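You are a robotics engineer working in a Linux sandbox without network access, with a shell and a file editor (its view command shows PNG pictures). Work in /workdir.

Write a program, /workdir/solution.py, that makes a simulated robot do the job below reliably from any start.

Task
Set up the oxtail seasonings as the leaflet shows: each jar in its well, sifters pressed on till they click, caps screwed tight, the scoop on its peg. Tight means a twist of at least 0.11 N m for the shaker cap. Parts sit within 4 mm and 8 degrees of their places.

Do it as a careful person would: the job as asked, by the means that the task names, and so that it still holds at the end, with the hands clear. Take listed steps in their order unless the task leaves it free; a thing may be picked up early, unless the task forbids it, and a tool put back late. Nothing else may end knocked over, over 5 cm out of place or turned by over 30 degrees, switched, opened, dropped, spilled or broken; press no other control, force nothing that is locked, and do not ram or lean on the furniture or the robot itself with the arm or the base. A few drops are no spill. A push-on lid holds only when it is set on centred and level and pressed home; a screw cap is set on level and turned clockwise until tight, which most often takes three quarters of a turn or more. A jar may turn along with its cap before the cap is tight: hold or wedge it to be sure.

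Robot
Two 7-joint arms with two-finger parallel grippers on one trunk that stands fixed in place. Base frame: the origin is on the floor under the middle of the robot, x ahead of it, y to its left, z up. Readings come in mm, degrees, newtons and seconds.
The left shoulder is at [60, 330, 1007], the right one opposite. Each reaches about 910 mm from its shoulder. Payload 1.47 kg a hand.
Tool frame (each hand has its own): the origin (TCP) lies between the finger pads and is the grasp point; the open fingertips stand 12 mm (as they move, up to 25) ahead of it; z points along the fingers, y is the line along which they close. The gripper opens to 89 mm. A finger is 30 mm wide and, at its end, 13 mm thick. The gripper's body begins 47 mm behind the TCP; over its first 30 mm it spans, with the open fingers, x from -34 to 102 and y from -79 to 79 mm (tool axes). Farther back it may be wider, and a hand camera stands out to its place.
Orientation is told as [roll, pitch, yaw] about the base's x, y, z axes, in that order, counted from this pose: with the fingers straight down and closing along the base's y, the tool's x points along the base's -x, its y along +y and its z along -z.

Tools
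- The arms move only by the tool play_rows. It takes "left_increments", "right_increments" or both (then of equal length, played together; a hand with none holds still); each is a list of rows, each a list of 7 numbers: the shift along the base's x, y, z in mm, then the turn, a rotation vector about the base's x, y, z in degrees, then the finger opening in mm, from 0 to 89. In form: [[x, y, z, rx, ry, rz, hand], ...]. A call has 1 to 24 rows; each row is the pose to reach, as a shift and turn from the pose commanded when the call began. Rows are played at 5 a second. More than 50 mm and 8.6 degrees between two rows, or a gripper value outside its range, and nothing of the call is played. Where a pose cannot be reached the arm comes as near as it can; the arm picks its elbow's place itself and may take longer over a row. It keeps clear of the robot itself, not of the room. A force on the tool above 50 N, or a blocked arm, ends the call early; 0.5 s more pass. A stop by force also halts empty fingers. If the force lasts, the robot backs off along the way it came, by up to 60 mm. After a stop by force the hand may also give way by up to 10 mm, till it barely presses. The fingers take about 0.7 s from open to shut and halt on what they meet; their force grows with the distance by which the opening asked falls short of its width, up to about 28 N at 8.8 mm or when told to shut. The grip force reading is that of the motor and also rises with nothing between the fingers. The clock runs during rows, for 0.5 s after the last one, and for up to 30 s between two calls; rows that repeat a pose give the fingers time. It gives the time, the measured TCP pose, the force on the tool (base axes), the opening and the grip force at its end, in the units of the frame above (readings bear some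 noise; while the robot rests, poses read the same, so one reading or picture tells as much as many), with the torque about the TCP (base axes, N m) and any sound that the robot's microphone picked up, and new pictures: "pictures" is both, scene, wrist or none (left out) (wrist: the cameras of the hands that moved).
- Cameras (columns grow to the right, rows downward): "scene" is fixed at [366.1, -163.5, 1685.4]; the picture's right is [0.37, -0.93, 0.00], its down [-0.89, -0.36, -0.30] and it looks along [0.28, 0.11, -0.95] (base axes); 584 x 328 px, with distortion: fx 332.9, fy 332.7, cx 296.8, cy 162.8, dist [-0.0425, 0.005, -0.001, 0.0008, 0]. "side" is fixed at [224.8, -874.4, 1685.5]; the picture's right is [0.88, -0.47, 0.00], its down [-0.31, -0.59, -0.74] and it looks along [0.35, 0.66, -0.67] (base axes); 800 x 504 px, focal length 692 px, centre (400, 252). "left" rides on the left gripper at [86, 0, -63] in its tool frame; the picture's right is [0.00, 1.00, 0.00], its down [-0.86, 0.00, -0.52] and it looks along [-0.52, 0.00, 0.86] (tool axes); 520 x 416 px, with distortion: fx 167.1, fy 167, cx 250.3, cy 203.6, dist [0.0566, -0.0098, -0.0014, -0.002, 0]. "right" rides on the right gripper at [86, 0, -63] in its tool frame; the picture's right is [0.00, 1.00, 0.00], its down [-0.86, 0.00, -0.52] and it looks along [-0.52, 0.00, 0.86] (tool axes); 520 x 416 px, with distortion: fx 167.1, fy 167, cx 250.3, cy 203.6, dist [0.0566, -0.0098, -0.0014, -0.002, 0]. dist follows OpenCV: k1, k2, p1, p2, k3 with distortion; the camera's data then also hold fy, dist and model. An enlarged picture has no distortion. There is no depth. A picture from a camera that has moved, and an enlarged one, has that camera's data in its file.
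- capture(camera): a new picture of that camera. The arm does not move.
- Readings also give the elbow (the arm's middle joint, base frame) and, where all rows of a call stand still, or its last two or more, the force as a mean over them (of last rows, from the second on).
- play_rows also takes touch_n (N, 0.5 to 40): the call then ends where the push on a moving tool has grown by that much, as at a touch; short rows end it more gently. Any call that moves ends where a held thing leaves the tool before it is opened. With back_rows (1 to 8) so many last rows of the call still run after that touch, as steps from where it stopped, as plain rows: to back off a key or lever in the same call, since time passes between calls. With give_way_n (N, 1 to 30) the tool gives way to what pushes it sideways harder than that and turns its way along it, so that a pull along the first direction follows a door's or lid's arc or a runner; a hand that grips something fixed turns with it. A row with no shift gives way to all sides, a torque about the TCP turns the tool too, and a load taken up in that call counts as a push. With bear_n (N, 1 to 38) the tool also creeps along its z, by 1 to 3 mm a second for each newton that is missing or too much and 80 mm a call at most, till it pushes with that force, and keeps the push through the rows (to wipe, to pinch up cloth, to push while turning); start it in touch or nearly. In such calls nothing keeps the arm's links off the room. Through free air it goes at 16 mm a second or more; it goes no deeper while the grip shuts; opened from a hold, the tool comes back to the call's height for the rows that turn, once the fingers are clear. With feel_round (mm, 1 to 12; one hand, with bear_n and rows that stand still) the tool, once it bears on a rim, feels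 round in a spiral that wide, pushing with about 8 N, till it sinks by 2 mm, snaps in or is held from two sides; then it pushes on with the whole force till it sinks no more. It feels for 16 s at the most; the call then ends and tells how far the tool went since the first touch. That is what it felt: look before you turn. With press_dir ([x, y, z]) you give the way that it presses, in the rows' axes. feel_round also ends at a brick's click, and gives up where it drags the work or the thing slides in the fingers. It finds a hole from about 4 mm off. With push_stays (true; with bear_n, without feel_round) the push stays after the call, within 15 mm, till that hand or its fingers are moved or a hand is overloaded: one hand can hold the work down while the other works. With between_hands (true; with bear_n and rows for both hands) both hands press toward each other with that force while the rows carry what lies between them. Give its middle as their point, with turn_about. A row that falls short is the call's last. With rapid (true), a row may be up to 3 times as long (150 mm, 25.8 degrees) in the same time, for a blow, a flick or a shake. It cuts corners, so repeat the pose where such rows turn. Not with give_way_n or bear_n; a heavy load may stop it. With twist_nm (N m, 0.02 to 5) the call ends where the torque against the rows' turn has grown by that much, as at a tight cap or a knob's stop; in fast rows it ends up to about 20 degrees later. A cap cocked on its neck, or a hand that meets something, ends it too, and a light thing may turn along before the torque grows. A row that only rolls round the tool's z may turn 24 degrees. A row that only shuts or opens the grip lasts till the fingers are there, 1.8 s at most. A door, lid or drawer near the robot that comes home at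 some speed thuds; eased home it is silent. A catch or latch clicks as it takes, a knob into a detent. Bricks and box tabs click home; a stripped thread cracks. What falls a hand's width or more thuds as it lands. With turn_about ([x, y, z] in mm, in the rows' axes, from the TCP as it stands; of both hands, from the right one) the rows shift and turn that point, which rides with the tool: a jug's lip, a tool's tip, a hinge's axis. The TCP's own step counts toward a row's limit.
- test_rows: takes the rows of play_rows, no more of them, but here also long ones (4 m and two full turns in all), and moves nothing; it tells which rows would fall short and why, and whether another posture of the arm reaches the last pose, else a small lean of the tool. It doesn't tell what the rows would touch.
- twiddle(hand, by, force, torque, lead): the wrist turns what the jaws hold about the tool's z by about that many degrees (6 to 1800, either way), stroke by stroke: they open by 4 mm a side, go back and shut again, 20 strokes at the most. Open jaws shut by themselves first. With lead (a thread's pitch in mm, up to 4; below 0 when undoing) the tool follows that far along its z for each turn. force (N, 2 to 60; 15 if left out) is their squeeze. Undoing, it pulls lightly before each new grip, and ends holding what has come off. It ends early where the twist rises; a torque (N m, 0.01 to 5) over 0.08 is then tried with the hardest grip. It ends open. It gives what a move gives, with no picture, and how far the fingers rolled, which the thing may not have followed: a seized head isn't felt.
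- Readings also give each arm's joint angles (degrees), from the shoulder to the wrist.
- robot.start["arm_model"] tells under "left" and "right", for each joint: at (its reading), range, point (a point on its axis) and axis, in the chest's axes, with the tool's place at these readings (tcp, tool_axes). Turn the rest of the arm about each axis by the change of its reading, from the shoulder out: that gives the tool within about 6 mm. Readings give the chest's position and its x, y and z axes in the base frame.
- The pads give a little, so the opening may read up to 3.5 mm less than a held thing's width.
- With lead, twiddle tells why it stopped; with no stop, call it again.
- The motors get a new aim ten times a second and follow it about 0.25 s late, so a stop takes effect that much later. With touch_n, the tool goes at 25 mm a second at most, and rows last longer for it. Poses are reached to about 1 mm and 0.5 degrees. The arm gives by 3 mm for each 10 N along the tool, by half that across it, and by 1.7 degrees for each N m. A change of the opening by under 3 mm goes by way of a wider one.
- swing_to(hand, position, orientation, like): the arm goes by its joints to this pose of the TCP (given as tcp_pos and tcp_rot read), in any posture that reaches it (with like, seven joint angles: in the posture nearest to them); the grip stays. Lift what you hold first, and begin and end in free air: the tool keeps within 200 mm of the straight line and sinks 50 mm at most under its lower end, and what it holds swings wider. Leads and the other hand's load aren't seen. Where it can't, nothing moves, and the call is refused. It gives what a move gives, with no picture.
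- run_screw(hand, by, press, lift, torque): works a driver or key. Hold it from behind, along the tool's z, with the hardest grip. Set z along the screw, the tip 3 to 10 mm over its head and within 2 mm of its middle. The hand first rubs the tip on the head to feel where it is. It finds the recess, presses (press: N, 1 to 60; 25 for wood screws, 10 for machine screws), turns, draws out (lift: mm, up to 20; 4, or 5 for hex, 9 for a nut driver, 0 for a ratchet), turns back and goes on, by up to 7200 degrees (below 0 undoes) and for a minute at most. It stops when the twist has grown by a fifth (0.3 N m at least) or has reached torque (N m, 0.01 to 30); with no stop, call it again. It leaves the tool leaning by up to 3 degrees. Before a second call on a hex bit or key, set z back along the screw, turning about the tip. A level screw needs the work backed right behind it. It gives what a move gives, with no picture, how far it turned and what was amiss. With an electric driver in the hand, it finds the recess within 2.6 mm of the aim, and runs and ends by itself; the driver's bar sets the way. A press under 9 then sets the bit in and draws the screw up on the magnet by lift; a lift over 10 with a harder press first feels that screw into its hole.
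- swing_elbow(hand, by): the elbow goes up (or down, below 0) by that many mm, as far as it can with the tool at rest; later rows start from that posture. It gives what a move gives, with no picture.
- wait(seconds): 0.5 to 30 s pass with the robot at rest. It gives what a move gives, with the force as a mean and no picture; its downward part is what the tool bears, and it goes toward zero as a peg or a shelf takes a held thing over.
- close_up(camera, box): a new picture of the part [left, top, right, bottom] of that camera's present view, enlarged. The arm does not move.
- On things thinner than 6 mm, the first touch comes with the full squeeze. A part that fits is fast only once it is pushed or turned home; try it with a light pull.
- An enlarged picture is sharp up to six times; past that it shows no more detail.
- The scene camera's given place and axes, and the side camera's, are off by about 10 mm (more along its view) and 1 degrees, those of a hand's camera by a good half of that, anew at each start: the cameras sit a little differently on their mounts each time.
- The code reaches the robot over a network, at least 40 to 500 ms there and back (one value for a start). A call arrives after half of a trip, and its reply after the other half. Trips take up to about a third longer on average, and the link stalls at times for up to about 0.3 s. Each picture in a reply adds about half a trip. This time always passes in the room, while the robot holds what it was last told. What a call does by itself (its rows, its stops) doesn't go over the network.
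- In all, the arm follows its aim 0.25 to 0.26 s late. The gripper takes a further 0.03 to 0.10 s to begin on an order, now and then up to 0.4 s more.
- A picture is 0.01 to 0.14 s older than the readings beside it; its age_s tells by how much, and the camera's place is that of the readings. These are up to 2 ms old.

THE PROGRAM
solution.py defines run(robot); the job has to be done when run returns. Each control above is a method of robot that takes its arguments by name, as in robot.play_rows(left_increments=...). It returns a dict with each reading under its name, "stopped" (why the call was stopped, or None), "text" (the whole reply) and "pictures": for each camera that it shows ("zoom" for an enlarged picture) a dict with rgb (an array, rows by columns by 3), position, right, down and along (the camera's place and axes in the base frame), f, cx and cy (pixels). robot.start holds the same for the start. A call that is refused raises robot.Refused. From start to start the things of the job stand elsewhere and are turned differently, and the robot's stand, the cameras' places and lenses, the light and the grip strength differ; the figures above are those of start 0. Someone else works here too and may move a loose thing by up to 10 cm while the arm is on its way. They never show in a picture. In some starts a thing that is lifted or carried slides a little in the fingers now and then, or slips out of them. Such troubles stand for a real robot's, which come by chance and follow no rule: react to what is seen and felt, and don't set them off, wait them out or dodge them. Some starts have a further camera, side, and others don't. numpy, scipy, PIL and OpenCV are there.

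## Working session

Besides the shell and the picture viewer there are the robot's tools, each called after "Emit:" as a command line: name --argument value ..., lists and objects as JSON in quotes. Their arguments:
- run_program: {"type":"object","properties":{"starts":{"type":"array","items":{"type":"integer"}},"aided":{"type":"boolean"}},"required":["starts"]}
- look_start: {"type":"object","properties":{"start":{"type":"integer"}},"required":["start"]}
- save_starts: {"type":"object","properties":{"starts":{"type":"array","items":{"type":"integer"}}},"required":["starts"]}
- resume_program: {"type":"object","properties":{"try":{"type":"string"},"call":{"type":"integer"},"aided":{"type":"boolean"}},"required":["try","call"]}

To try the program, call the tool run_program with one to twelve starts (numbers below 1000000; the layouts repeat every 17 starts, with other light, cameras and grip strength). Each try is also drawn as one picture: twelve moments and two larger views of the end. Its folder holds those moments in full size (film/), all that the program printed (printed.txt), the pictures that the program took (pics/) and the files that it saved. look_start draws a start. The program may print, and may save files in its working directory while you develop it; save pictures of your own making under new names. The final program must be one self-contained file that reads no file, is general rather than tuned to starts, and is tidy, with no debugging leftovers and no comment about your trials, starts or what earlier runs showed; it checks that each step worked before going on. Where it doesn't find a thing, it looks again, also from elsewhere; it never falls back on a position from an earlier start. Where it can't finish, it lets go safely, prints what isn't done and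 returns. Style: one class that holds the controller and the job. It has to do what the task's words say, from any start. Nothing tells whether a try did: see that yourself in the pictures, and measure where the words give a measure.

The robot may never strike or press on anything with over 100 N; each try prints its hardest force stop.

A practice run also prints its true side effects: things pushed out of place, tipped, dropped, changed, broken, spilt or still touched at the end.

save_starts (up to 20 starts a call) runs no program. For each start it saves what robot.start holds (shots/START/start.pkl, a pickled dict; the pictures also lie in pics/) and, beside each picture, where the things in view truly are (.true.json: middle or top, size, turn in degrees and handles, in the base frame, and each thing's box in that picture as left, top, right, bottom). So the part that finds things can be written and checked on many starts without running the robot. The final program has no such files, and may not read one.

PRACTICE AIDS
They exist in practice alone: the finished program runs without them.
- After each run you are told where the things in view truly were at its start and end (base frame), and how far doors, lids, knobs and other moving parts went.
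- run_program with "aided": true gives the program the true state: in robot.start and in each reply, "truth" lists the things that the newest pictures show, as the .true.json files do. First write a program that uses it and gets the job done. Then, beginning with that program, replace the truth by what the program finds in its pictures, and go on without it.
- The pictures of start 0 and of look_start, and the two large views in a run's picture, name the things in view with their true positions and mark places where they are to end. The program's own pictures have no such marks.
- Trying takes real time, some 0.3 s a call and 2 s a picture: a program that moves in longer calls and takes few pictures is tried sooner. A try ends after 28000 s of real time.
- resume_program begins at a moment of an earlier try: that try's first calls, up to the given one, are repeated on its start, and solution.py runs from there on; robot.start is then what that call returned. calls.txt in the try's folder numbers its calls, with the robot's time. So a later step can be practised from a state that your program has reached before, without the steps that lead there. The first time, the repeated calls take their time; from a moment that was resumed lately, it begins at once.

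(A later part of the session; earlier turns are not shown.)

```bash
cd /workdir; sed -n 420,949p src/z_job.py
```

```text
    # ------------------------------------------------------------ choosing a grip

    def strain(self, hand, poses, opening, obstacles):
        """How awkward these tool poses are; infinite if one is out of reach or too near something."""
        cost = awkwardness(self.shoulder[hand], poses) if poses[0][2, 2] < -0.55 else np.inf
        if cost == np.inf:
            return cost
        points = np.concatenate([carry(pose, hand_skin(opening)) for pose in poses])
        room = min(clearance(points, obstacles, 20.0), carry(poses[0], BODY_SKIN)[:, 2].min() - self.table,
                   wrist_room(self.shoulder[hand], poses[0], obstacles))
        clutter = at_cells(self.gaps, points[points[:, 2] < self.table + 50]).min(initial=12)
        return cost + 60 / room + 12 - clutter if room >= 2 else np.inf

    def stance(self, hand, name, poses, grip, rise, *without):
        """The least awkward of a thing's poses for a hand that has this grip on it, with its strain."""
        obstacles, width, options = self.obstacles(name, *without), width_at(KINDS[name], grip), []
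        for pose in poses:
            tool = pose @ grip
            strain = self.strain(hand, [tool, shift(z=rise) @ tool, tool @ shift(z=-30), tool @ shift(z=-60)],
                                 width + GAPE, obstacles)
            grounded = (strain < np.inf and tilt_of(pose) > 7 and name != self.held
                        and clearance(carry(tool, hand_skin(width)), [(self.things['rack'], FLOORS)]) < -1)
            options.append((np.inf if grounded else strain, pose))
        return min(options, key=lambda option: option[0])

    def plan(self, name, places=None, *without):
        """The cost of the best way to take a thing, to one of the places if given; and its hand, grip and poses."""
        kind, tilt, best = KINDS[name], tilt_of(self.things[name]), (np.inf, None)
        for pitch, hand in itertools.product(PITCHES, SIDES):
            for cost, grip in grips(kind, pitch) if places else makeshift_grips(kind, pitch, tilt):
                cost += abs(pitch) / 3
                if cost + 6 < best[0]:
                    taking, source = self.stance(hand, name, alike(kind, self.things[name]), grip, 25)
                    if cost + taking + 3 < best[0]:
                        leaving, place = (self.stance(hand, name, places, grip, ENTRY[kind] + 20, *without)
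                                          if places else (3, None))
                        best = min(best, (cost + taking + leaving, (hand, grip, source, place)), key=lambda o: o[0])
        return best

    def places(self, name, jar=None):
        """The poses in which a thing may be brought to its place."""
        kind, rack = KINDS[name], self.things['rack']
        if kind == 'scoop':
            return [rack @ SCOOP_PLACE @ frame(rotvec=roll * X) for roll in (0, 3, -3, 6, -6)]
        if kind == 'jar':
            return alike(kind, rack @ shift(*WELLS[name], PLATE_TOP))
        return alike(kind, self.things[jar] @ shift(z=SIFTER_SEAT if kind == 'sifter' else CAP_LOOSE))

    def cargo(self, jar):
        """A jar and what sits on it."""
        if jar is None:
            return []
        return [name for name in self.placed if np.linalg.norm(self.things[name][:2, 3] - self.things[jar][:2, 3]) < 15]

    def free_place(self, hand, lie=np.eye(4), shunned=()):
        """A roomy spot of bare table where the hand can put the held thing, lying as given; None if there is none."""
        rack, points = self.things['rack'], lump_skin(LUMPS[KINDS[self.held]])
        obstacles = self.obstacles() + [(rack @ shift(*well, PLATE_TOP), LUMPS['jar']) for well in WELLS.values()]
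        lie, spots = shift(z=-carry(lie, points)[:, 2].min()) @ lie, []
        for x, y, yaw in itertools.product(range(540, 700, 20), range(-300, 401, 20), range(0, 360, 30)):
            pose = upright((x, y, self.table), yaw) @ lie
            body = carry(pose, points)
            if body[:, 0].min() > self.front() and all(distance(pose, other) > 30 for other in shunned):
                room = min(clearance(body, obstacles, 50.0), 1.5 * at_cells(self.gaps, body).min())
                if room > 12:
                    spots.append((0.08 * abs(y - rack[1, 3]) + 0.08 * abs(x - 590) - room, pose))
        best = (np.inf, None)
        for cost, pose in sorted(spots, key=lambda spot: spot[0]):
            if cost + 3 < best[0]:
                strain, _ = self.stance(hand, self.held, [pose], inverse(self.in_hand), 25)
                best = min(best, (cost + strain, pose), key=lambda option: option[0])
        return best[1]

    def grip_cost(self, name, supposed):
        """The cost of taking a thing if some things lay in these other poses."""
        known, self.things = self.things, {**self.things, **supposed}
        cost, _ = self.plan(name)
        self.things = known
        return cost

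    def best_push(self, name):
        """The hand and the stroke that push a thing to where a grip fits it; None if there are none."""
        obstacles, body = self.obstacles(name), carry(self.things[name], lump_skin(LUMPS[KINDS[name]]))
        middle, options = np.r_[body[:, :2].mean(0), body[:, 2].min() + min(np.ptp(body[:, 2]) / 3, 18)], []
        for angle, length in itertools.product(range(0, 360, 15), (50, 90, 130)):
            way = upright((0, 0, 0), angle)[:3, 0]
            rooms = [clearance(body + far * way, obstacles, 50.0) for far in range(0, length + 1, 10)]
            if min(rooms) < min(rooms[0], 6) - 3 or (body + length * way)[:, 0].min() < self.front():
                continue
            behind = middle + way * (((body - middle) @ way).min() - 22)
            for pitch, turn, hand in itertools.product((0, -15, -30, -45), (180, 150, 210, 120, 240), SIDES):
                start = upright(behind, heading(behind - self.shoulder[hand]) + turn) @ low_grip(0, pitch, 0, 0)
                end = frame((length + 12) * way) @ start
                strain = max(self.strain(hand, [pose, shift(z=60) @ pose], 0, obstacles)
                             for pose in [start] + steps(start, end, 20.0))
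                if strain < np.inf:
                    cost = strain + abs(pitch) / 3 - rooms[-1] + length * (0.1 + 0.4 * way[0])
                    options.append((cost, frame(length * way) @ self.things[name], (hand, start, end)))
                    break
        return next((push for _, pose, push in sorted(options, key=lambda option: option[0])[:12]
                     if self.grip_cost(name, {name: pose}) < np.inf), None)

    def meetings(self, giver):
        """Poses in the air for the held thing, each with a grip that the other hand can then take; the best first."""
        kind, taker, held = KINDS[self.held], OTHER[giver], inverse(self.in_hand)
        giving = [(held, [lump(*part) for part in finger_boxes(self.held_width()) + BODY + CAMERA_BODY])]
        options = []
        for pitch, turn, over in itertools.product((0, -15, 15), alike(kind, np.eye(4)), (False, True)):
            for cost, grip in grips(kind, pitch):
                cost, grip = (cost + 60, turned_over(kind, turn) @ grip) if over else (cost, turn @ grip)
                room = min(clearance(carry(grip @ shift(z=-back), hand_skin(WIDTHS[kind] + GAPE)), giving, 12.0)
                           for back in (0, 20, 40, 60))
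                if room < 3:
                    continue
                facing = Rotation.align_vectors([SIDES[taker] * Y], [held[:3, 2] - grip[:3, 2]])[0]
                between = frame(rotvec=facing.as_rotvec(degrees=True)) @ shift(z=-MIDDLE[kind])
                for roll in range(0, 360, 15):
                    pose = frame(MEETING, roll * Y) @ between
                    tools = {giver: pose @ held, taker: pose @ grip}
                    effort = sum(awkwardness(self.shoulder[hand], [tool]) + 20 * tool[2, 2]
                                 + (twist(self.shoulder[hand], tool) - 180) ** 2 / 2000 for hand, tool in tools.items())
                    if effort < np.inf and all(tool[2, 2] < 0.2 for tool in tools.values()):
                        options.append((cost + abs(pitch) / 3 + 30 / room + effort, pose, grip))
        return [option[1:] for option in sorted(options, key=lambda option: option[0])]

    # ------------------------------------------------------------ taking and leaving

    def take(self, name, hand, grip, source):
        """Picks a thing up. If that fails, the thing's pose is either corrected or forgotten."""
        kind = KINDS[name]
        self.call_up(hand)
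        self.opening[hand] = width_at(kind, grip) + GAPE
        above = within_reach(self.shoulder[hand], shift(z=70 if kind != 'jar' else 45) @ source @ grip @ shift(z=-45))
        swing = 30 if kind == 'jar' else 8
        seen = self.examine(hand, name, source, 14, swing) if self.travel(hand, above) else None
        if seen is not None and self.stance(hand, name, [seen], grip, 25)[0] == np.inf:
            self.things[name] = seen
            return False
        if seen is not None:
            near = self.slide(hand, seen @ grip @ shift(z=-62 if kind == 'jar' else -48), touch_n=4)
            seen = self.examine(hand, name, seen, 5, 3) if near else None
        del self.things[name]
        if seen is None or not self.grasp(name, hand, grip, seen):
            return False
        self.slide(hand, shift(z=25) @ self.aim[hand], 9.0)
        return self.still_holds(hand)

    def grasp(self, name, hand, grip, seen):
        """Moves in on a thing from near by and shuts the fingers on it; backs off if they do not find it."""
        width, goal, square = width_at(KINDS[name], grip), seen @ grip, squared(KINDS[name], grip)
        if self.slide(hand, goal @ shift(z=-20), touch_n=4) and self.slide(hand, goal @ shift(z=-4.5), touch_n=4):
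            self.slide(hand, goal, trust=0.4, touch_n=4)
            self.set_fingers(hand, 0)
        if self.opening[hand] or not self.closed_on(hand, width, np.linalg.norm(turn_between(grip, square))):
            self.forget(name)
            self.set_fingers(hand, width + GAPE)
            self.back_off(hand)
            return False
        self.held, self.in_hand = name, inverse(self.tool(hand)) @ seen
        self.in_hand[1, 3] = inverse(grip)[1, 3]
        self.in_hand[:3, :3] = inverse(square)[:3, :3]
        return True

    def hand_over(self, giver):
        """Passes a thing that is held the wrong way up to the other hand; gives the hand that then has it."""
        name, taker, width = self.held, OTHER[giver], self.held_width()
        model = MODELS[KINDS[name]]
        self.opening[taker] = WIDTHS[KINDS[name]] + GAPE
        for pose, grip in self.meetings(giver)[:12:4]:
            goals = {giver: self.holding_at(pose), taker: pose @ grip @ shift(z=-60)}
            ready = {hand: hanging(shift(y=120 * SIDES[hand]) @ goal) for hand, goal in goals.items()}
            met = (all(self.travel(hand, ready[hand]) for hand in goals) and self.still_holds(giver)
                   and all(self.slide(hand, goals[hand], 25.0) and self.arrived(hand, goals[hand]) for hand in goals))
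            passed = False
            if self.still_holds(giver) and met:
                pose = self.tool(giver) @ self.in_hand
                view = self.look_at(taker, name, pose, 22)
                view['screens'] = [view['screens'][0], (self.tool(giver), finger_boxes(width))]
                seeds = search(view, model, [pose], grid(2.0, 12, 12, 12), 1.5)
                seen, share = polish([view], model, seeds, (3, 3, 3, 2, 2, 2))[0]
                passed = self.grasp(name, taker, grip, seen if share > ENOUGH_EDGES else pose)
            if passed:
                self.set_fingers(giver, width + GAPE)
                self.back_off(giver)
            for hand in (giver, taker) if passed else (taker, giver):
                if self.aim[hand][2, 2] > -0.99 and self.aim[hand][2, 3] > MEETING[2] - 80:
                    self.slide(hand, ready[hand], 25.0)
            if passed or not self.held:
                break
        holder = taker if self.held and not self.opening[taker] else giver
        self.park(OTHER[holder])
        return holder

    def still_holds(self, hand):
        if self.held and self.now[hand + '_width'] < 5:
            self.forget(self.held)
            self.held = None
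            self.slide(hand, shift(z=40) @ self.aim[hand], trust=1.0)
        return self.held is not None

    def holding_at(self, pose):
        """The tool pose that brings the held thing to this pose."""
        return pose @ inverse(self.in_hand)

    def height_over(self, hand, place):
        return (self.tool(hand) @ self.in_hand)[2, 3] - place[2, 3]

    def overhang(self, place):
        """How far the fingertips stand out below the held thing when it lies as at this place."""
        thing = carry(place, lump_skin(LUMPS[KINDS[self.held]]))
        return max(0.0, thing[:, 2].min() - carry(self.holding_at(place), hand_skin(self.held_width()))[:, 2].min())

    def can_reach(self, hand, place):
        """Whether the arm can bring the held thing to a place, as it now lies in the fingers."""
        shoulder, goal = self.shoulder[hand], self.holding_at(place)
        return (stretch(shoulder, goal) < STRETCH + 6 and goal[2, 2] < -0.5
                and wrist_room(shoulder, goal, self.obstacles()) > -2)

    def hover(self, hand, place, height):
        """Holds the thing steady at a height over a place, having seen how it lies in the fingers."""
        goal = within_reach(self.shoulder[hand], self.holding_at(shift(z=height + 22) @ place))
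        there = self.travel(hand, goal)
        if not (self.still_holds(hand) and there):
            return False
        self.measure_held(hand)
        if not self.can_reach(hand, place):
            return False
        for rise in (12, 5, 0):
            goal = self.holding_at(shift(z=height + rise) @ place)
            if not (self.slide(hand, goal, touch_n=3) and self.still_holds(hand)):
                return False
        return self.arrived(hand, goal)

    def sink(self, hand, place, push):
        """Lowers the held thing toward a place until it touches; gives how far short it stays."""
        self.slide(hand, self.holding_at(shift(z=-7) @ place), 4.0, touch_n=push)
        return self.height_over(hand, place)

    def feel_in(self, hand, force):
        """Feels round for the way in and pushes home, then takes the push off again."""
        self.play(hand, [self.aim[hand]] * 3, bear_n=force, feel_round=5, press_dir=DOWN)
        if self.now[hand + '_force'][2] > 2:
            self.play(hand, [shift(z=min(self.now[hand + '_force'][2] / 1.6, 15)) @ self.aim[hand]] * 3)

    def let_go(self, hand):
        self.set_fingers(hand, self.held_width() + GAPE - 4)
        self.held = None
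        self.back_off(hand)

    def confirm(self, hand, name, place):
        """Notes where a thing now is; True if a picture shows it within 3 mm and 5 degrees of its place."""
        place = self.things[name] = upright(place[:3, 3], heading(place[:3, 0]))
        seen = None
        for turn in (None, 130, 200):
            if turn is None or self.travel(hand, self.lookout(hand, carry(place, 20 * Z), turn, -12, 160)):
                pose = self.examine(hand, name, place, 6, 6)
                if pose is not None:
                    seen = self.things[name] = pose
                    if distance(seen, place) < 3 and np.linalg.norm(turn_between(seen, place)) < 5:
                        return True
        if seen is None:
            self.forget(name)
        return False

    def set_down(self, hand):
        """Stands the held thing on a free spot of the table, or failing that lays it there as it is held."""
        name, tried = self.held, []
        for pitch in (None, None, None, np.clip(tool_angles(self.aim[hand])[1], -40, 20), 0, 0):
            lie = np.eye(4) if pitch is None else tool_pose((0, 0, 0), 0, pitch) @ self.in_hand
            place = self.free_place(hand, upright(-lie[:3, 3]) @ lie, tried) if self.still_holds(hand) else None
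            if place is None:
                continue
            tried.append(place)
            if (self.hover(hand, place, 6 + self.overhang(place))
                    and self.sink(hand, place, 3) < 4 + self.overhang(place) and self.still_holds(hand)):
                self.let_go(hand)
                if pitch is None:
                    self.confirm(hand, name, place)
                else:
                    self.forget(name)
        if self.held:
            self.lay_down(hand)

    def lay_down(self, hand):
        """Lowers the held thing straight down until it rests on something, and lets go."""
        name = self.held
        self.slide(hand, shift(z=self.table - self.aim[hand][2, 3]) @ self.aim[hand], touch_n=3)
        if self.still_holds(hand):
            self.let_go(hand)
            self.forget(name)

    def push_clear(self, name):
        """Pushes a thing that no grip fits to where there is more room; False if there is no way to."""
        push = self.best_push(name)
        if push is None:
            return False
        hand, start, end = push
        self.call_up(hand)
        self.opening[hand] = 0.0
        if self.travel(hand, shift(z=60) @ start) and self.slide(hand, start, touch_n=3):
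            self.slide(hand, end, touch_n=6)
        self.slide(hand, shift(z=60) @ self.aim[hand], trust=1.0)
        self.forget(name)
        return True

    def put_aside(self, name):
        """Brings a thing to a free spot from which it can be taken better; False if there is no way to."""
        _, plan = self.plan(name)
        if plan is None:
            return self.push_clear(name)
        hand, grip, source, _ = plan
        if self.take(name, hand, grip, source):
            for _ in range(2):
                if self.held and self.free_place(hand) is None:
                    hand = self.hand_over(hand)
            self.set_down(hand)
        return True

    # ------------------------------------------------------------ the steps
    # Each seat_ method begins with the thing held just over its place and tells whether it went home.

    def seat_jar(self, hand, place):
        if self.sink(hand, place, 6) > 4 and self.still_holds(hand):
            self.feel_in(hand, 8)
        return self.height_over(hand, place) < 8

    def seat_sifter(self, hand, place):
        self.sink(hand, place, 3)
        if not self.clicked() and self.still_holds(hand):
            self.feel_in(hand, 20)
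        return self.clicked() or distance(self.tool(hand) @ self.in_hand, place) < 3.5

    def seat_cap(self, hand, place):
        """Hooks the tilted cap's low edge over the sifter, which draws the jar's neck in line, then levels it."""
        low_side = unit((self.shoulder[hand] - place[:3, 3]) * (1, 1, 0))

        def at(aside, tilt, height):
            foot = place[:3, 3] + aside * low_side + (ENTRY['cap'] + height) * Z
            return self.holding_at(frame(foot, tilt * np.cross(Z, low_side)) @ frame(-place[:3, 3]) @ place)

        way = [at(6, HOOK_TILT, 1.5), at(-3.5, HOOK_TILT, 1.5), at(-3.5, 0, -5), at(0, 0, -8)]
        hooked = (self.slide(hand, at(6, HOOK_TILT, 14)) and self.slide(hand, at(6, HOOK_TILT, 7), touch_n=3)
                  and self.follow(hand, [pose for a, b in zip([self.aim[hand]] + way, way)
                                         for pose in steps(a, b, 2.0, 2.0)], 0.0, touch_n=4))
        return hooked and self.height_over(hand, place) < ENTRY['cap'] - 4 and self.sink(hand, place, 4) < 8

    def seat_scoop(self, hand, place):
        """Lowers the scoop over its peg. Where it meets the peg's top or a rib, it circles under a light push."""
        short = self.sink(hand, place, 3)
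        for _ in range(3):
            if not 3.8 < short < ENTRY['scoop'] + 1 or not self.still_holds(hand):
                break
            middle = self.holding_at(shift(z=short) @ place)
            circles = [shift(*(1.2 + k / 9) * upright((0, 0, 0), 45 * k)[:2, 0]) @ middle for k in range(20)]
            self.play(hand, circles + [middle] * 2, bear_n=2, press_dir=DOWN)
            if self.height_over(hand, place) < short - 2:
                self.play(hand, [self.aim[hand]] * 10, bear_n=3, press_dir=DOWN, give_way_n=1.5)
            before, short = short, self.height_over(hand, place)
            if before < 8:
                break
        return short < 8

    def seat(self, hand, place):
        """Brings the held thing home, lifting it and looking anew where it meets an edge."""
        kind = KINDS[self.held]
        method = dict(jar=self.seat_jar, sifter=self.seat_sifter, cap=self.seat_cap, scoop=self.seat_scoop)[kind]
        self.sounds = ''
        for nudge in ((0, 0), (0, 0), (0, 1.2), (0, -1.2), (1.2, 0), (-1.2, 0)):
            if not self.can_reach(hand, place) or kind == 'sifter' and self.overhang(place) > 2:
                break
            aimed = shift(*nudge) @ place
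            home = self.hover(hand, aimed, ENTRY[kind] + (14 if kind == 'cap' else 4)) and method(hand, aimed)
            if not self.still_holds(hand):
                return False
            if home:
                self.let_go(hand)
                return True
            self.slide(hand, shift(z=ENTRY[kind] + 12 - min(self.height_over(hand, place), ENTRY[kind]))
                       @ self.aim[hand], 6.0)
        name = self.held
        self.set_down(hand)
        self.forget(name)
        return False

    def put(self, name, jar=None):
        """Takes a thing to its place, trying again from wherever it ends up."""
        for _ in range(8):
            if self.missing() and not self.survey():
                return False
            _, plan = self.plan(name, self.places(name, jar), *self.cargo(jar))
            if plan is None:
                if not self.put_aside(name):
                    return False
                continue
            hand, grip, source, place = plan
            if not (self.take(name, hand, grip, source) and self.seat(hand, place)):
                continue
            if not self.confirm(hand, name, place):
                if not self.clicked():
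                    continue
                self.things[name] = place
            self.placed.add(name)
            return True
        return False

    def press_on(self, sifter):
        """Presses a sifter that sits on its neck with the shut fingertips, unless it has clicked already."""
        if self.clicked():
            return True
        top = self.things[sifter] @ shift(z=SIFTER_HEIGHT)
        options = [(abs(pitch) / 3 + strain, hand, pose @ grip)
                   for hand, pitch in itertools.product(SIDES, PITCHES) for grip in [low_grip(0, pitch, 0, 0)]
                   for strain, pose in [self.stance(hand, sifter, alike('sifter', top), grip, 25, *self.placed)]]
        cost, hand, touching = min(options, key=lambda option: option[0])
        self.call_up(hand)
        self.opening[hand] = 0.0
        if cost == np.inf or not self.travel(hand, shift(z=25) @ touching):
            return False
        self.slide(hand, shift(z=10) @ touching)
        self.slide(hand, shift(z=-5) @ touching, 3.0, touch_n=3)
        for force in (15, 30):
            if not self.clicked():
                self.play(hand, [self.aim[hand]] * 10, bear_n=force, press_dir=DOWN)
        self.slide(hand, shift(z=60) @ touching)
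        self.slide(hand, shift(z=70) @ touching)
        return self.clicked()

    def strokes(self, cap):
        """The hand, the grip and the spins of the best clockwise stroke on a cap."""
        best, obstacles = (-np.inf, None), self.obstacles(*self.cargo(cap))
        for hand, pitch in itertools.product(SIDES, (0, -5, -10, -15, -20, -25)):
            grip, centre = grips('cap', pitch)[0][1], self.things[cap][:3, 3]
            middle = heading(centre - self.shoulder[hand]) + 180
            spins = [middle]
            while len(spins) < 21 and all(self.strain(hand, [upright(centre, spin) @ grip], 46 + GAPE, obstacles) < 14
                                          for spin in (spins[0] + 6, spins[-1] - 6)):
                spins = [spins[0] + 6] + spins + [spins[-1] - 6]
            merit = len(spins) - abs(pitch) / 8 + 2 * (self.aim[hand][0, 3] > 400)
            if len(spins) > 4 and merit > best[0]:
                best = (merit, (hand, grip, spins))
        return best[1]

    def screw_tight(self, cap, jar):
        """Turns a cap that sits on its neck, stroke by stroke, until it twice refuses to go on."""
        plan = self.strokes(cap) if cap in self.things else None
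        if plan is None:
            return False
        hand, grip, spins = plan
        centre = self.things[cap][:3, 3]

        def at(spin, sunk):
            return upright(centre - sunk * Z, spin) @ grip

        self.call_up(hand)
        self.opening[hand] = WIDTHS['cap'] + GAPE - 2
        if not (self.travel(hand, at(spins[0], 0) @ shift(z=-50)) and self.slide(hand, at(spins[0], 0) @ shift(z=-25))
                and self.slide(hand, at(spins[0], 0), touch_n=4)):
            self.back_off(hand)
            self.confirm(hand, cap, self.things[cap])
            return False
        limit, refusals = self.turned[cap] + 1100, 0
        while self.turned[cap] < limit and refusals < 2:
            self.set_fingers(hand, 0)
            if not self.closed_on(hand, WIDTHS['cap']):
                break
            way = spins[1:] if not refusals else np.arange(spins[0] - 2, spins[0] - 41, -2)
            free = self.follow(hand, [at(spin, 1.5 + (spins[0] - spin) / 120) for spin in way], 0.0, twist_nm=0.25)
            stroke = (spins[0] - tool_angles(self.tool(hand))[0] + 20) % 360 - 20
            self.turned[cap] += stroke
            refusals = 0 if free else refusals + 1
            self.set_fingers(hand, WIDTHS['cap'] + GAPE - 2)
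            if refusals < 2:
                self.follow(hand, [at(spin, 0) for spin in spins[::-1] if spin > spins[0] - max(stroke, 1)])
        self.set_fingers(hand, WIDTHS['cap'] + GAPE - 2)
        self.back_off(hand)
        seen = self.examine(hand, cap, self.things[jar] @ shift(z=CAP_TIGHT), 6, 0, 3.0)
        if seen is not None:
            self.things[cap] = seen
        return refusals == 2 and self.turned[cap] > 200 and seen is not None

    def clear_the_way(self):
        """Moves forward those things that no hand could take once the jars stand in the rack; gives the jars' order."""
        def blocked(name, jars):
            return self.grip_cost(name, {jar: self.places(jar)[0] for jar in jars})

        for name in SEARCH_ORDER:
            for _ in range(3):
                if KINDS[name] == 'jar' or blocked(name, WELLS) < blocked(name, ()) + 12 or not self.put_aside(name):
                    break
                if self.missing() and not self.survey():
                    return list(WELLS)
        return min(itertools.permutations(WELLS), key=lambda jars: blocked(jars[0], ()) + blocked(jars[1], jars[:1]))

    def work(self):
        """Does the steps in their order and ticks each off; stops at one that fails."""
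        if not (self.get_bearings() and self.survey()):
            return
        for jar in self.clear_the_way():
            if not self.put(jar):
                return
            self.undone.remove(STEPS['jar'].format(jar))
        for jar in WELLS:
            sifter = min((name for name in KINDS if KINDS[name] == 'sifter' and name not in self.placed),
                         key=lambda name: self.plan(name, self.places(name, jar), jar)[0] if name in self.things else 0)
            if not (self.put(sifter, jar) and any(self.press_on(sifter) for _ in range(2))):
                return
            self.undone.remove(STEPS['sifter'].format(jar))
        for jar, cap in CAP_OF.items():
            if not (self.put(cap, jar) and any(self.screw_tight(cap, jar) for _ in range(3))):
                return
            self.undone.remove(STEPS['cap'].format(jar))
        if self.put('scoop'):
            self.undone.remove(STEPS['scoop'])

    def run(self):
        try:
            self.work()
        except self.robot.Refused as refusal:
            print('The robot refused a call:', refusal)
        for hand in SIDES:
            if self.held and not self.opening[hand]:
                self.lay_down(hand)
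        self.park(*SIDES)
        if self.undone and self.missing():
            print('Not found:', ', '.join(self.missing()))
        print('Not done: ' + '; '.join(self.undone) if self.undone else 'All steps are done.')


def run(robot):
    Job(robot).run()
```

```bash
cd /workdir; cat src/d_detect.py src/e_plan.py
```

```text
# ---------------------------------------------------------------- spotting things on the table by their colour

CELL = 3.0
MAP_X, MAP_Y = np.arange(450.0, 1000.0, CELL), np.arange(-600.0, 600.0, CELL)


def disc(low, high):
    return lambda x, y: (np.hypot(x, y) >= low) & (np.hypot(x, y) < high)


def near_scoop(low, high):
    def mask(x, y):
        gap = np.minimum(np.hypot(x - np.clip(x, -35, 62), y) - 7.5, np.hypot(x - BOWL_X, y) - 18)
        return (gap >= low) & (gap < high)
    return mask


def rack_top(x, y):
    return (np.abs(y) < 76) & (x > -54) & (x < -18) | (np.abs(y) < 12) & (x > 0) & (x < 56)


def near_rack(x, y):
    gap = np.maximum(np.abs(x) - 61, np.abs(y) - 82)
    return (gap > 4) & (gap < 26)


# For each look: its tones less those of the table's wood, their spread, the height at which to look for it,
# its inside, its surroundings and the turns to try.
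LOOKS = {
    'rack': ((0.27, -0.07, 0.05), (0.14, 0.035, 0.045), 14, rack_top, near_rack, range(-40, 41, 5)),
    'curry': ((0.07, 0.07, 0.5), (0.22, 0.08, 0.16), 75, disc(0, 15), disc(45, 60), [0]),
    'allspice': ((-0.56, 0.0, -0.1), (0.18, 0.08, 0.06), 70, disc(0, 17), disc(45, 60), [0]),
    'sifter': ((0.49, -0.22, -0.24), (0.18, 0.06, 0.06), 8, disc(0, 16), disc(24, 36), [0]),
    'red': ((-0.08, 0.62, -0.28), (0.25, 0.28, 0.1), 20, disc(0, 19), disc(31, 42), [0]),
    'green': ((-0.14, -0.62, 0.04), (0.25, 0.18, 0.1), 20, disc(0, 19), disc(31, 42), [0]),
    'scoop': ((-0.7, -0.22, -0.26), (0.4, 0.08, 0.07), 11, near_scoop(-20, -2), near_scoop(6, 16), range(0, 360, 8)),
}
WOOD_SPREAD = (0.22, 0.04, 0.055)
PLATE_COLOUR = (1.23, 1.0, 0.69)


def map_points(height):
    return np.stack(np.meshgrid(MAP_X, MAP_Y, [height], indexing='ij'), -1)[:, :, 0]


def table_map(view, height):
    """The picture's tones on a level plane, less those of the wood, and where the camera sees that plane."""
    points = map_points(height)
    pixels = project(view, points)
    seen = in_picture(view, pixels, 1.0)
    for place, boxes in view['screens']:
        seen &= ~hidden(view['pose'][:3, 3], points, place, boxes)
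    tone = tones(sample(view['rgb'], pixels))
    middle = seen & (np.abs(points[..., 0] - 690) < 170) & (np.abs(points[..., 1]) < 350)
    wood = np.median(tone[middle], axis=0) if middle.any() else np.zeros(3)
    return np.where(seen[..., None], tone - wood, 0).astype(np.float32), seen


def likeness(tone, middle, spread):
    return np.exp(-0.5 * (((tone - middle) / spread) ** 2).sum(-1)).astype(np.float32)


def mean_within(field, shape, yaw, half=120.0):
    """At each cell, the field's mean over a shape that lies there."""
    x, y = np.meshgrid(*[np.arange(-half, half + 1, CELL)] * 2, indexing='ij')
    cos, sin = np.cos(np.radians(yaw)), np.sin(np.radians(yaw))
    kernel = shape(x * cos + y * sin, y * cos - x * sin).astype(np.float32)
    return cv2.filter2D(field, -1, kernel / kernel.sum())


def spot(view, look, table, barred, count=4):
    """Likely poses of a thing, the best first. barred(points) tells where it cannot be."""
    middle, spread, height, inside, outside, yaws = LOOKS[look]
    tone, seen = table_map(view, table + height)
    own, wood = likeness(tone, middle, spread), likeness(tone, 0, WOOD_SPREAD)
    if look != 'rack':
        wood = np.maximum(wood, likeness(tone, *LOOKS['rack'][:2]))
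    own, wood = seen * own / (own + wood + 0.05), wood / (own + wood + 0.01)
    scores = np.array([mean_within(own, inside, yaw) * mean_within(wood, outside, yaw) for yaw in yaws])
    points = map_points(table + height)
    best = np.where(barred(points), 0, scores.max(0))
    poses = []
    while len(poses) < count and best.max() > 0.1:
        i, j = np.unravel_index(best.argmax(), best.shape)
        poses.append(upright((MAP_X[i], MAP_Y[j], table), yaws[scores[:, i, j].argmax()]))
        best[np.linalg.norm(points - points[i, j], axis=-1) < 36] = 0
    return poses


def clutter_gaps(view, table, known):
    """For each cell, the distance to the nearest place that is neither bare wood nor one of the known obstacles."""
    tone, seen = table_map(view, table + 10)
    odd = (np.abs(tone[..., 1]) > 0.12) | (np.abs(tone[..., 2]) > 0.14) | ~seen
    for pose, lumps in known:
        odd &= ~hidden(view['pose'][:3, 3], map_points(table), pose, bounds(lumps, 6.0))
    odd = cv2.morphologyEx(odd.astype(np.uint8), cv2.MORPH_OPEN, np.ones((5, 5), np.uint8))
    return cv2.distanceTransform(1 - odd, cv2.DIST_L2, 5) * CELL


def at_cells(field, points):
    return field[np.clip(np.searchsorted(MAP_X, points[:, 0]), 0, len(MAP_X) - 1),
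                 np.clip(np.searchsorted(MAP_Y, points[:, 1]), 0, len(MAP_Y) - 1)]


def colour_gains(views, rack):
    """Factors for red, green and blue that give the rack's plate its own colour in these views."""
    points = carry(rack, grid(6.0, 16, 70, 0) + (-34, 0, PLATE_TOP))
    seen = np.median(np.concatenate([sample(view['smooth'], project(view, points)) for view in views]), axis=0)
    return np.float32(PLATE_COLOUR) * seen[1] / seen


# For each look: a circle on its top (centre, radius) and the limits of its two colour tones there.
HUES = {
    'curry': ((0, 0, 92.3), 9, (0.05, 0.48), (0.7, 3)), 'allspice': ((0, 0, 92.3), 9, (0.06, -0.08), (0.6, 0.45)),
    'red': ((0, 0, 23), 15, (0.33, -0.3), (3, 0.4)), 'green': ((0, 0, 23), 15, (-3, -0.2), (-0.1, 0.8)),
    'sifter': ((0, 0, 9), 15, (-0.2, -0.2), (0.2, 0.25)), 'scoop': ((35, 0, 12), 5, (-0.2, -0.2), (0.2, 0.2)),
}


def has_hue(view, look, pose):
    centre, radius, low, high = HUES[look]
    centres = [np.array(centre)]
    if look in WELLS and tilt_of(pose) > 45:
        centres = [87 * Z, 22 * Z + 21 * unit(carry(inverse(pose), view['pose'][:3, 3]) * (1, 1, 0))]
    pixels = project(view, carry(pose, [ring(centre, radius, 24)[:, 0] for centre in centres]))
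    hues = np.median(tones(sample(view['smooth'], pixels)), axis=1)[:, 1:]
    return bool(np.all((hues > low) & (hues < high), axis=1).any())


def find_leaflet(view, table):
    """Pose of the middle of the leaflet's foot, x pointing behind it; None if no such white board shows."""
    tone, _ = table_map(view, table)
    white = np.clip(tone @ np.float32((0.3, -1, -1)), 0, 0.5) * (tone[..., 1] > -0.6)

    def strip(side, yaw):
        mean, square = (mean_within(power, lambda x, y: (np.abs(y) < 210) & (np.abs(x - 6.5 * side) < 6.4), yaw, 222.0)
                        for power in (white, white ** 2))
        return side * mean - 0.5 * np.sqrt(np.maximum(square - mean ** 2, 0))

    yaws = np.arange(-24, 25, 1.5)
    scores = np.array([strip(1, yaw) + strip(-1, yaw) for yaw in yaws])
    scores[:, MAP_X < 760] = 0
    turn, i, j = np.unravel_index(scores.argmax(), scores.shape)
    return upright((MAP_X[i], MAP_Y[j], table), yaws[turn]) if scores.max() > 0.1 else None


# ---------------------------------------------------------------- the arm's reach and the hand's shape

SIDES = {'left': 1, 'right': -1}
OTHER = {'left': 'right', 'right': 'left'}
FINGERS_DOWN = frame(rotvec=(0, 180, 0))
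WRIST_BACK, WRIST_OFFSET, WRIST_RADIUS, STRETCH = 247.0, 76.0, 76.0, 634.0
TWIST_RANGE = (8.0, 340.0)
OPEN = 89.0
BODY = [box((-22, -48, -55), (22, 48, -47)), box((-27, -52, -100), (27, 52, -55)),
        box((-37, -50, -190), (37, 50, -100)), box((-7, -84, -95), (7, 84, -47)),
        box((-54, -20, -127), (-27, 20, -78))]
CAMERA_BODY = [box((72, -14, -90), (104, 14, -54)), box((37, -6, -130), (75, 6, -88))]


def tool_pose(position, spin=0.0, pitch=0.0, roll=0.0):
    """A positive pitch points the fingers away from the camera's side; the pads stay upright unless it rolls."""
    pose = frame(position)
    pose[:3, :3] = Rotation.from_euler('ZYX', (spin, -pitch, roll), degrees=True).as_matrix()
    return pose @ FINGERS_DOWN


def tool_angles(pose):
    spin, pitch, roll = Rotation.from_matrix((pose @ FINGERS_DOWN)[:3, :3]).as_euler('ZYX', degrees=True)
    return np.array([spin, -pitch, roll])


def wrist(shoulder, pose):
    """Where the forearm ends for this tool pose."""
    return carry(pose, WRIST_OFFSET * unit(carry(inverse(pose), shoulder) * (1, 1, 0)) - WRIST_BACK * Z)


def stretch(shoulder, pose):
    return np.linalg.norm(wrist(shoulder, pose) - shoulder)


def twist(shoulder, pose):
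    """Angle of the last joint, counted from its stop where the hand's camera faces the shoulder."""
    x, y, _ = carry(inverse(pose), shoulder)
    return np.sign(shoulder[1]) * heading((x, y)) % 360


def reachable(shoulder, pose):
    return stretch(shoulder, pose) < STRETCH and TWIST_RANGE[0] < twist(shoulder, pose) < TWIST_RANGE[1]


def within_reach(shoulder, pose):
    """The pose, drawn level toward the shoulder as far as the arm needs."""
    for _ in range(4):
        excess = stretch(shoulder, pose) - STRETCH
        if excess > 0:
            pose = frame(unit((shoulder - pose[:3, 3]) * (1, 1, 0)) * excess) @ pose
    return pose


def tip_depth(opening):
    """How far the fingertips stand ahead of the TCP."""
    return np.sqrt(55.0 ** 2 - (opening / 2 - 9) ** 2) - 30


def finger_boxes(opening):
    tip, gap = tip_depth(opening), opening / 2
    one = [box((-15, gap, tip - 38), (15, gap + 7, tip)), box((-10, gap, tip - 52), (10, gap + 13, tip - 8)),
           box((-10, gap, tip - 72), (10, gap + 29, tip - 48))]
    return one + [np.sort(part * (1, -1, 1), axis=0) for part in one]


def skin(boxes, pitch):
    """Points spread over the faces of boxes."""
    points = []
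    for low, high in boxes:
        grid = np.array(list(itertools.product(*[np.linspace(a, b, int((b - a) / pitch) + 2)
                                                 for a, b in zip(low, high)])))
        points.append(grid[(np.isclose(grid, low) | np.isclose(grid, high)).any(1)])
    return np.concatenate(points)


BODY_SKIN = skin(BODY + CAMERA_BODY, 13.0)


@functools.lru_cache(None)
def hand_skin(opening):
    return np.concatenate([skin(finger_boxes(opening), 9.0), BODY_SKIN])
```

```bash
cd /workdir; sed -n 150,307p src/c_edges.py; cat src/f_room.py
```

```text
    return np.array([[picture['f'], 0, picture['cx'] - 0.5],
                     [0, picture.get('fy', picture['f']), picture['cy'] - 0.5], [0, 0, 1]])


def picture_part(picture, centre, radius):
    """The box of a picture that shows a ball, given in the camera's axes."""
    rim = centre + radius * np.array([X, -X, Y, -Y])
    rim[:, :2] = np.clip(rim[:, :2] / np.maximum(rim[:, 2:], 1.0), -1.5, 1.5)
    rim[:, 2] = 1.0
    pixels = cv2.projectPoints(rim, np.zeros(3), np.zeros(3), lens_matrix(picture),
                               np.array(picture.get('dist', np.zeros(5)), float))[0][:, 0]
    size = np.array(picture['rgb'].shape[1::-1])
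    low = np.clip(pixels.min(0), 0, size - 40)
    return [int(v) for v in (*low, *np.clip(pixels.max(0), low + 40, size))]


def make_view(picture, pose, screens=(), gains=1.0):
    """A picture without distortion, ready for fitting. Screens are (pose, boxes) that stand in its way."""
    rgb, lens = picture['rgb'].astype(np.float32) * gains, lens_matrix(picture)
    if picture.get('dist') is not None:
        maps = cv2.initUndistortRectifyMap(lens, np.array(picture['dist'], float), None, lens, rgb.shape[1::-1],
                                           cv2.CV_32FC1)
        rgb = cv2.remap(rgb, *maps, cv2.INTER_LINEAR, borderMode=cv2.BORDER_REPLICATE)
    smooth = cv2.GaussianBlur(rgb, (0, 0), 0.7)
    return dict(rgb=rgb, smooth=smooth, tone=tones(smooth) * np.float32([1, 2, 1.4]), fields={},
                screens=list(screens), pose=pose, f=lens.diagonal()[:2], centre=lens[:2, 2])


def search(view, model, seeds, offsets, blur, keep=3):
    """The best few of the seed poses, each shifted by whichever of the offsets suits it, and unlike one another."""
    found = []
    for seed in seeds:
        scores = edge_scores(view, model, seed, offsets, blur)
        for _ in range(keep):
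            best = scores.argmax()
            found.append((scores[best], frame(offsets[best]) @ seed))
            scores = np.where(np.linalg.norm(offsets - offsets[best], axis=1) < 3 * blur, 0, scores)
    kept = []
    for _, pose in sorted(found, key=lambda item: -item[0]):
        if len(kept) < keep and all(np.linalg.norm(pose[:3, 3] - other[:3, 3]) > 3 * blur
                                    or np.linalg.norm(turn_between(pose, other)) > 12 for other in kept):
            kept.append(pose)
    return kept


def grid(step, *halves):
    """Offsets along x, y and z, centred on zero."""
    return np.array(list(itertools.product(*[np.arange(-(half // step), half // step + 0.5) * step
                                             for half in halves])))


def nudged(pose, change):
    """The pose, shifted by the first three numbers and turned about its own origin by the rest, in the base frame."""
    return frame(pose[:3, 3] + change[:3], change[3:]) @ frame(-pose[:3, 3]) @ pose


def polish(views, model, poses, spread, reaches=(3.0, 2.0, 1.2, 0.8, 0.8)):
    """Refines each pose within spread (shifts and turns); gives the poses, each with its share of edges."""
    results = []
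    for pose in poses:
        values, shares = refine(model, lambda v: [(view, nudged(pose, v)) for view in views], np.zeros(6), spread,
                                reaches)
        results.append((nudged(pose, values), np.mean(shares)))
    return sorted(results, key=lambda result: -result[1])


def turned_over(kind, pose):
    return pose @ shift(z=2 * MIDDLE[kind]) @ frame(rotvec=180 * X)


def support(views, model, fit):
    """By how many the edge points that a fit meets outnumber those that it misses."""
    pose, share = fit
    return (2 * share - 1) * sum(len(visible_edges(view, model, pose)[0]) for view in views)


def fit_standing(view, kind, guess, reach, swing, lift=1e-3):
    """Pose of a thing within reach (mm) and swing (degrees about the upright) of a guess, and its share of edges."""
    model = MODELS[kind]
    turn_step = {'jar': 7.5, 'scoop': 2.0, 'rack': 1.5}.get(kind)
    swing = min(swing, (model['period'] or 0) / 2)
    yaws = grid(turn_step, swing)[:, 0] if turn_step else [0]
    step = max(1.2, reach / 22)
    seeds = search(view, model, [nudged(guess, (0, 0, 0, 0, 0, yaw)) for yaw in yaws], grid(step, reach, reach, 0),
                   0.75 * step)
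    spread = (4, 4, lift, 1e-3, 1e-3, 6 if turn_step else 1e-3)
    return polish([view], model, seeds + [guess], spread, (2.0, 1.2, 0.8, 0.8))[0]


def fit_held(view, kind, in_hand):
    """Pose, in the tool's frame, of a thing that may have slid between the pads, and its share of edges."""
    model, tool = MODELS[kind], view['tool']
    offsets = grid(1.5, 13.5, 0, 33 if kind == 'jar' else 18) @ tool[:3, :3].T

    def placed(values):
        return tool @ frame(values[:3], values[3:]) @ in_hand

    def slid(angle):
        turned = tool @ shift(z=15) @ frame(rotvec=angle * Y) @ shift(z=-15) @ in_hand
        change = inverse(tool) @ search(view, model, [turned], offsets, 1.0, 1)[0] @ inverse(in_hand)
        values, (share,) = refine(model, lambda v: [(view, placed(v))], np.r_[change[:3, 3], angle * Y],
                                  (3, 0.5, 3, 1, 5, 1), (1.5, 1.0, 0.6, 0.6))
        return placed(values), share

    kept = polish([view], model, [tool @ in_hand], (2, 2, 0.3, 0.3, 0.3, 0.3), (2.0, 1.2, 0.8, 0.6, 0.6))[0]
    moved = max(map(slid, grid(4.0, 28)[:, 0]), key=lambda fit: support([view], model, fit))
    pose, share = moved if support([view], model, (moved[0], moved[1] - 0.1)) > support([view], model, kept) else kept
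    return inverse(tool) @ pose, share


def shows_hollow(views, pose):
    """Whether a sifter's upper face is shaded inside its rim, as its open side is."""
    centre = SIFTER_HEIGHT * Z * (pose[2, 2] > 0)
    rim, inside = (np.median([sample(view['smooth'], project(view, carry(pose, ring(centre, radius, 24)[:, 0]))).mean(1)
                              for view in views]) for radius in (18.2, 15.2))
    return inside < 0.92 * rim


def fit_fallen(views, kind, middles, step, table):
    """Pose of a thing that lies any way up with its middle near one of these points, and its share of edges."""
    model, (yaw_step, tips), spread = FALLEN_MODELS[kind], ATTITUDES[kind], (5, 5, 5, 10, 10, 10)

    def best_of(poses, offsets, blur):
        scores = np.array([sum(edge_scores(dict(view, screens=[]), model, pose, offsets, blur) for view in views)
                           for pose in poses])
        pose, offset = np.unravel_index(scores.argmax(), scores.shape)
        return scores.max(), frame(offsets[offset]) @ poses[pose]

    def attitudes(tip):
        span = (model['period'] or yaw_step) if tip % 180 == 0 else 360
        return [frame(rotvec=yaw * Z) @ frame(rotvec=tip * X) @ shift(z=-MIDDLE[kind])
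                for yaw in np.arange(0, span, yaw_step)]

    def leaning(pose, leans):
        return [pose @ frame(MIDDLE[kind] * Z, lean * X) @ shift(z=-MIDDLE[kind]) for lean in leans]

    def merit(fit):
        sunk = table - carry(fit[0], model['edges'][:, 0])[:, 2].min()
        return support(views, model, (fit[0], fit[1] - 0.1 * max(sunk - 2, 0)))

    seeds = sorted((best_of(attitudes(tip), middles, 0.58 * step) for tip in tips), key=lambda seed: -seed[0])
    seeds = [pose for _, pose in seeds[:7]]
    if kind == 'jar':
        standing, lying = sorted(seeds, key=tilt_of)
        groups = [[standing]] + [leaning(pose, leans) for pose in (lying, turned_over(kind, lying))
                                 for leans in ((-40, -32, -24, -16), (-8, 0, 8), (16, 24, 32, 40))]
        seeds = [best_of(group, grid(2.5, 15, 15, 15), 1.5)[1] for group in groups]
    else:
        seeds += [turned_over(kind, pose) for pose in seeds[:3]]
    pose, share = max(polish(views, model, seeds, spread), key=merit)
    both = [(pose, share)] + polish(views, model, [turned_over(kind, pose)], spread)
    if kind == 'sifter' and abs(pose[2, 2]) > 0.7:
        both = [both[int(shows_hollow(views, pose) != (pose[2, 2] < 0))]]
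    pose, share = max(both, key=merit)
    lean = np.degrees(np.cross(pose[:3, 2], Z * np.sign(pose[2, 2])))
    if np.linalg.norm(lean) < (1.5 if kind == 'scoop' else 5):
        pose = nudged(pose @ shift(z=MIDDLE[kind]), (0, 0, 0, *lean)) @ shift(z=-MIDDLE[kind])
    return pose, share


# ---------------------------------------------------------------- what the hand must keep clear of
# A lump is a box (low corner, high corner) swollen sideways by a radius.

def lump(low, high, radius=0.0):
    return np.array(low, float), np.array(high, float), radius


def post(x, y, radius, height):
    return lump((x, y, 0), (x, y, height), radius)


LUMPS = {
    'rack': [lump((-61.2, -82.1, 0), (61, 82.1, PLATE_TOP - 5)), lump((-7.1, -82.1, 0), (61, 82.1, BLOCK_TOP - 3)),
             lump((-10.5, -104, 0), (12.3, 104, 5)), post(*PEG, 3, 25), lump((-53.2, -13, 0), (-27.4, -7, 10))],
    'jar': [lump((-21, -21, 0), (21, 21, 82), 2), post(0, 0, 19, JAR_HEIGHT)],
    'sifter': [post(0, 0, 19, SIFTER_HEIGHT)],
    'cap': [post(0, 0, 23, CAP_HEIGHT)],
    'scoop': [lump((-35, -7.5, 0), (69.4, 7.5, HANDLE_HEIGHT)), post(BOWL_X, 0, 18, 18)],
    'leaflet': [lump((0, -212, 0), (140, 212, 300))],
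}
# What a fallen thing may rest on, in the rack's frame.
FLOORS = [lump((-900, -900, -90), (900, 900, 0)), lump((-61.2, -82.1, 0), (61, 82.1, PLATE_TOP)),
          lump((-7.1, -82.1, 0), (61, 82.1, BLOCK_TOP))]


def bounds(lumps, margin=0.0):
    return [box(low - (radius, radius, 0) - margin, high + (radius, radius, 0) + margin) for low, high, radius in lumps]


def lump_distance(points, lumps):
    nearest = np.full(len(points), np.inf)
    for low, high, radius in lumps:
        x, y, z = np.maximum(low - points, points - high).T
        level = np.hypot(np.maximum(x, 0), np.maximum(y, 0)) + np.minimum(np.maximum(x, y), 0) - radius
        nearest = np.minimum(nearest, np.hypot(np.maximum(level, 0), np.maximum(z, 0))
                             + np.minimum(np.maximum(level, z), 0))
    return nearest


def clearance(points, obstacles, enough=40.0):
    """Least distance from the points to obstacles, given as (pose, lumps); no more than enough."""
    least = enough
    for pose, lumps in obstacles:
        local = carry(inverse(pose), points)
        boxes = np.array(bounds(lumps, least))
        local = local[((local > boxes[:, 0].min(0)) & (local < boxes[:, 1].max(0))).all(1)]
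        if len(local):
            least = min(least, lump_distance(local, lumps).min())
    return least


def wrist_room(shoulder, pose, obstacles):
    """Clearance of the wrist and the forearm's end from all obstacles that are lower than they."""
    end = wrist(shoulder, pose)
    points = np.array([end, end + 60 * unit(shoulder - end)])
    low = [(place, lumps) for place, lumps in obstacles if lumps is not LUMPS['leaflet']]
    return clearance(points, low, WRIST_RADIUS + 20) - WRIST_RADIUS if end[2] < shoulder[2] else 20.0


def lump_skin(lumps):
    points = []
    for low, high, radius in lumps:
        rim = ring(0 * Z, radius, 12 if radius > 3 else 1)[:, 0]
        points.append((skin([(low, high)], 10.0)[:, None] + rim).reshape(-1, 3))
    return np.unique(np.concatenate(points), axis=0)


# ---------------------------------------------------------------- ways to take hold

WIDTHS = {'jar': 46.0, 'sifter': 38.0, 'cap': 46.0, 'scoop': 15.0}
BOWL_WIDTH = 36.0
PITCHES = (0, -5, 5, -10, 10, -15, 15, -20, 20, -25, 25, -30, -35, -40, -45, -50)
# Turns that lay a thing on its top or side, each with how far below its middle its grips then count from.
OVERTURNS = {'jar': [(90 * Y, 54), (-90 * Y, 54)], 'scoop': [(90 * X, 6), (180 * X, 6), (-90 * X, 6)],
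             'sifter': [(180 * X, 4.5), (90 * Y, 10), (-90 * Y, 10)],
             'cap': [(180 * X, 11.5), (90 * Y, 13), (-90 * Y, 13)]}


def low_grip(width, pitch, floor, rise, along=0.0, spin=0.0):
    """A grip near the fingertips. Their lowest corner is floor above the thing's foot, and the pads
    meet the upright through the given place at most rise above that."""
    sine = np.sin(np.radians(pitch))
    x = np.sign(sine) * max(15 - rise / max(abs(sine), 1e-6), 0)
    height = floor + 15 * abs(sine) - x * sine
    return tool_pose((along, 0, height), spin, pitch) @ shift(-x, 0, -tip_depth(width))


def grips(kind, pitch):
    """Tool poses, in the thing's own frame, with which it can be put in its place; each with a cost."""
    if kind == 'jar':
        return [(0, tool_pose((0, 0, 68), 0, pitch))]
    if kind == 'sifter':
        return [(0, low_grip(WIDTHS[kind], pitch, 1.3, 2.0))]
    if kind == 'cap':
        return [(0, low_grip(WIDTHS[kind], pitch, 4.0, 5.0))]
    return [(cost + (spin == 0) * 2, low_grip(WIDTHS[kind], pitch, 3.0, 2.5, along, spin))
            for cost, along in ((0, -12.5), (2, 32)) for spin in (180, 0)]


def makeshift_grips(kind, pitch, tilt):
    """All grips that serve to move a thing aside, also when it lies on its top or side."""
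    found = grips(kind, pitch)
    if kind == 'scoop' and 4 < tilt < 30:
        found += [(8 + abs(roll) / 2, frame(rotvec=roll * X) @ low_grip(WIDTHS[kind], pitch, 5.0, 1.0, along, spin))
                  for roll in (0, 8, -8, 16, -16, 24, -24) for along in (-12.5, 10, 32, 50) for spin in (180, 0)]
    elif MODELS[kind]['period'] is None:
        found += [(8 + abs(roll), frame(rotvec=roll * X) @ low_grip(WIDTHS[kind], pitch, MIDDLE[kind], 1.0))
                  for roll in (0, 4, -4)]
    if tilt > 30:
        found += [(cost + 3, frame(MIDDLE[kind] * Z, turn) @ shift(z=-depth) @ grip)
                  for turn, depth in OVERTURNS[kind] for cost, grip in found]
        if kind == 'jar':
            # It is stood up most easily with the fingers pointing toward its foot and the camera on that side.
            # Leaning the hand about the jar's axis reaches farther; the pads then turn the jar square to them.
            found = [(cost + np.clip(70 * (grip[2, 2] + 0.76), 0, 25) + 20 * (grip[2, 0] > 0.3) + 3 * abs(lean),
                      frame(rotvec=lean * Z) @ grip) for cost, grip in found for lean in (0, 9, -9, 18, -18)]
    elif kind == 'scoop':
        found += [(3 + abs(skew) / 12, low_grip(BOWL_WIDTH, pitch, 3.0, 4.0, BOWL_X, spin + skew))
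                  for spin in (180, 0) for skew in (0, -12, 12, -24, 24)]
    return found


def squared(kind, grip):
    """The grip once the pads have turned the thing square to themselves."""
    closing = grip[:3, 1]
    level = np.round(closing) if kind == 'jar' else closing * ((1, 1, 0) if abs(closing[2]) < 0.7 else Z)
    return frame(rotvec=Rotation.align_vectors([level], [closing])[0].as_rotvec(degrees=True)) @ grip


def width_at(kind, grip):
    """How wide a thing is between the pads of this grip."""
    return BOWL_WIDTH if kind == 'scoop' and carry(grip, 24 * Z)[0] < -32 else WIDTHS[kind]


def alike(kind, pose):
    """The poses in which a thing of this kind lies just as in the given one."""
    period = MODELS[kind]['period'] or 15.0
    return [pose @ upright((0, 0, 0), yaw) for yaw in np.arange(0, 360, period)]


def awkwardness(shoulder, poses):
    """How near the arm comes to the end of its reach or of its last joint; infinite if it would pass one."""
    if not all(reachable(shoulder, pose) for pose in poses):
        return np.inf
    spare = STRETCH - max(stretch(shoulder, pose) for pose in poses)
    return max(0, 12 - spare) / 2 + max(0, abs(twist(shoulder, poses[0]) - 180) - 110) / 12


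def hanging(pose):
    """The pose with the fingers turned straight down, the shortest way."""
    turn = Rotation.align_vectors([-Z], [pose[:3, 2]])[0].as_rotvec(degrees=True)
    return nudged(pose, (0, 0, 0, *turn))


def blend(start, end, share):
    pose = frame(rotvec=turn_between(start, end) * share) @ start
    pose[:3, 3] = start[:3, 3] + (end[:3, 3] - start[:3, 3]) * share
    return pose


def steps(start, end, stride, turn=6.0):
    """Poses from just after start up to end, at most stride (mm) and turn (degrees) apart."""
    count = int(max(np.linalg.norm(end[:3, 3] - start[:3, 3]) / stride,
                    np.linalg.norm(turn_between(start, end)) / turn) - 1e-6) + 1
    return [blend(start, end, k / count) for k in range(1, count + 1)]


def arch(shoulder, start, goal, spin, height, back, stride, sag=None, nearest=0.0):
    """A way that rises to a height and draws back, crosses over while it spins by so much, and comes down.

    sag(pose) tells how much lower than a pose it should cross there; it draws back no farther than x = nearest.
    """
    angles = tool_angles(start)
    change = np.r_[spin, (tool_angles(goal) - angles)[1:]]
    first, last = (np.array([np.clip(nearest, x - back, x), y, height]) for x, y in (start[:2, 3], goal[:2, 3]))
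    count = int(max(np.linalg.norm(last - first) / stride, np.linalg.norm(change) / 6.0)) + 1
    over = [within_reach(shoulder, tool_pose(first + (last - first) * k / count, *(angles + change * k / count)))
            for k in range(count + 1)]
    if sag:
        most = np.array([min(sag(over[0]), height - start[2, 3])] + [sag(pose) for pose in over[1:-1]]
                        + [min(sag(over[-1]), height - goal[2, 3])])
        over = [shift(z=-(most + 45 * np.abs(np.arange(count + 1) - k)).min()) @ pose for k, pose in enumerate(over)]
    corners = [start] + over + [goal]
    return [pose for a, b in zip(corners, corners[1:]) if not np.allclose(a, b, atol=1e-3)
            for pose in steps(a, b, 1.2 * stride, 6.5)]
```

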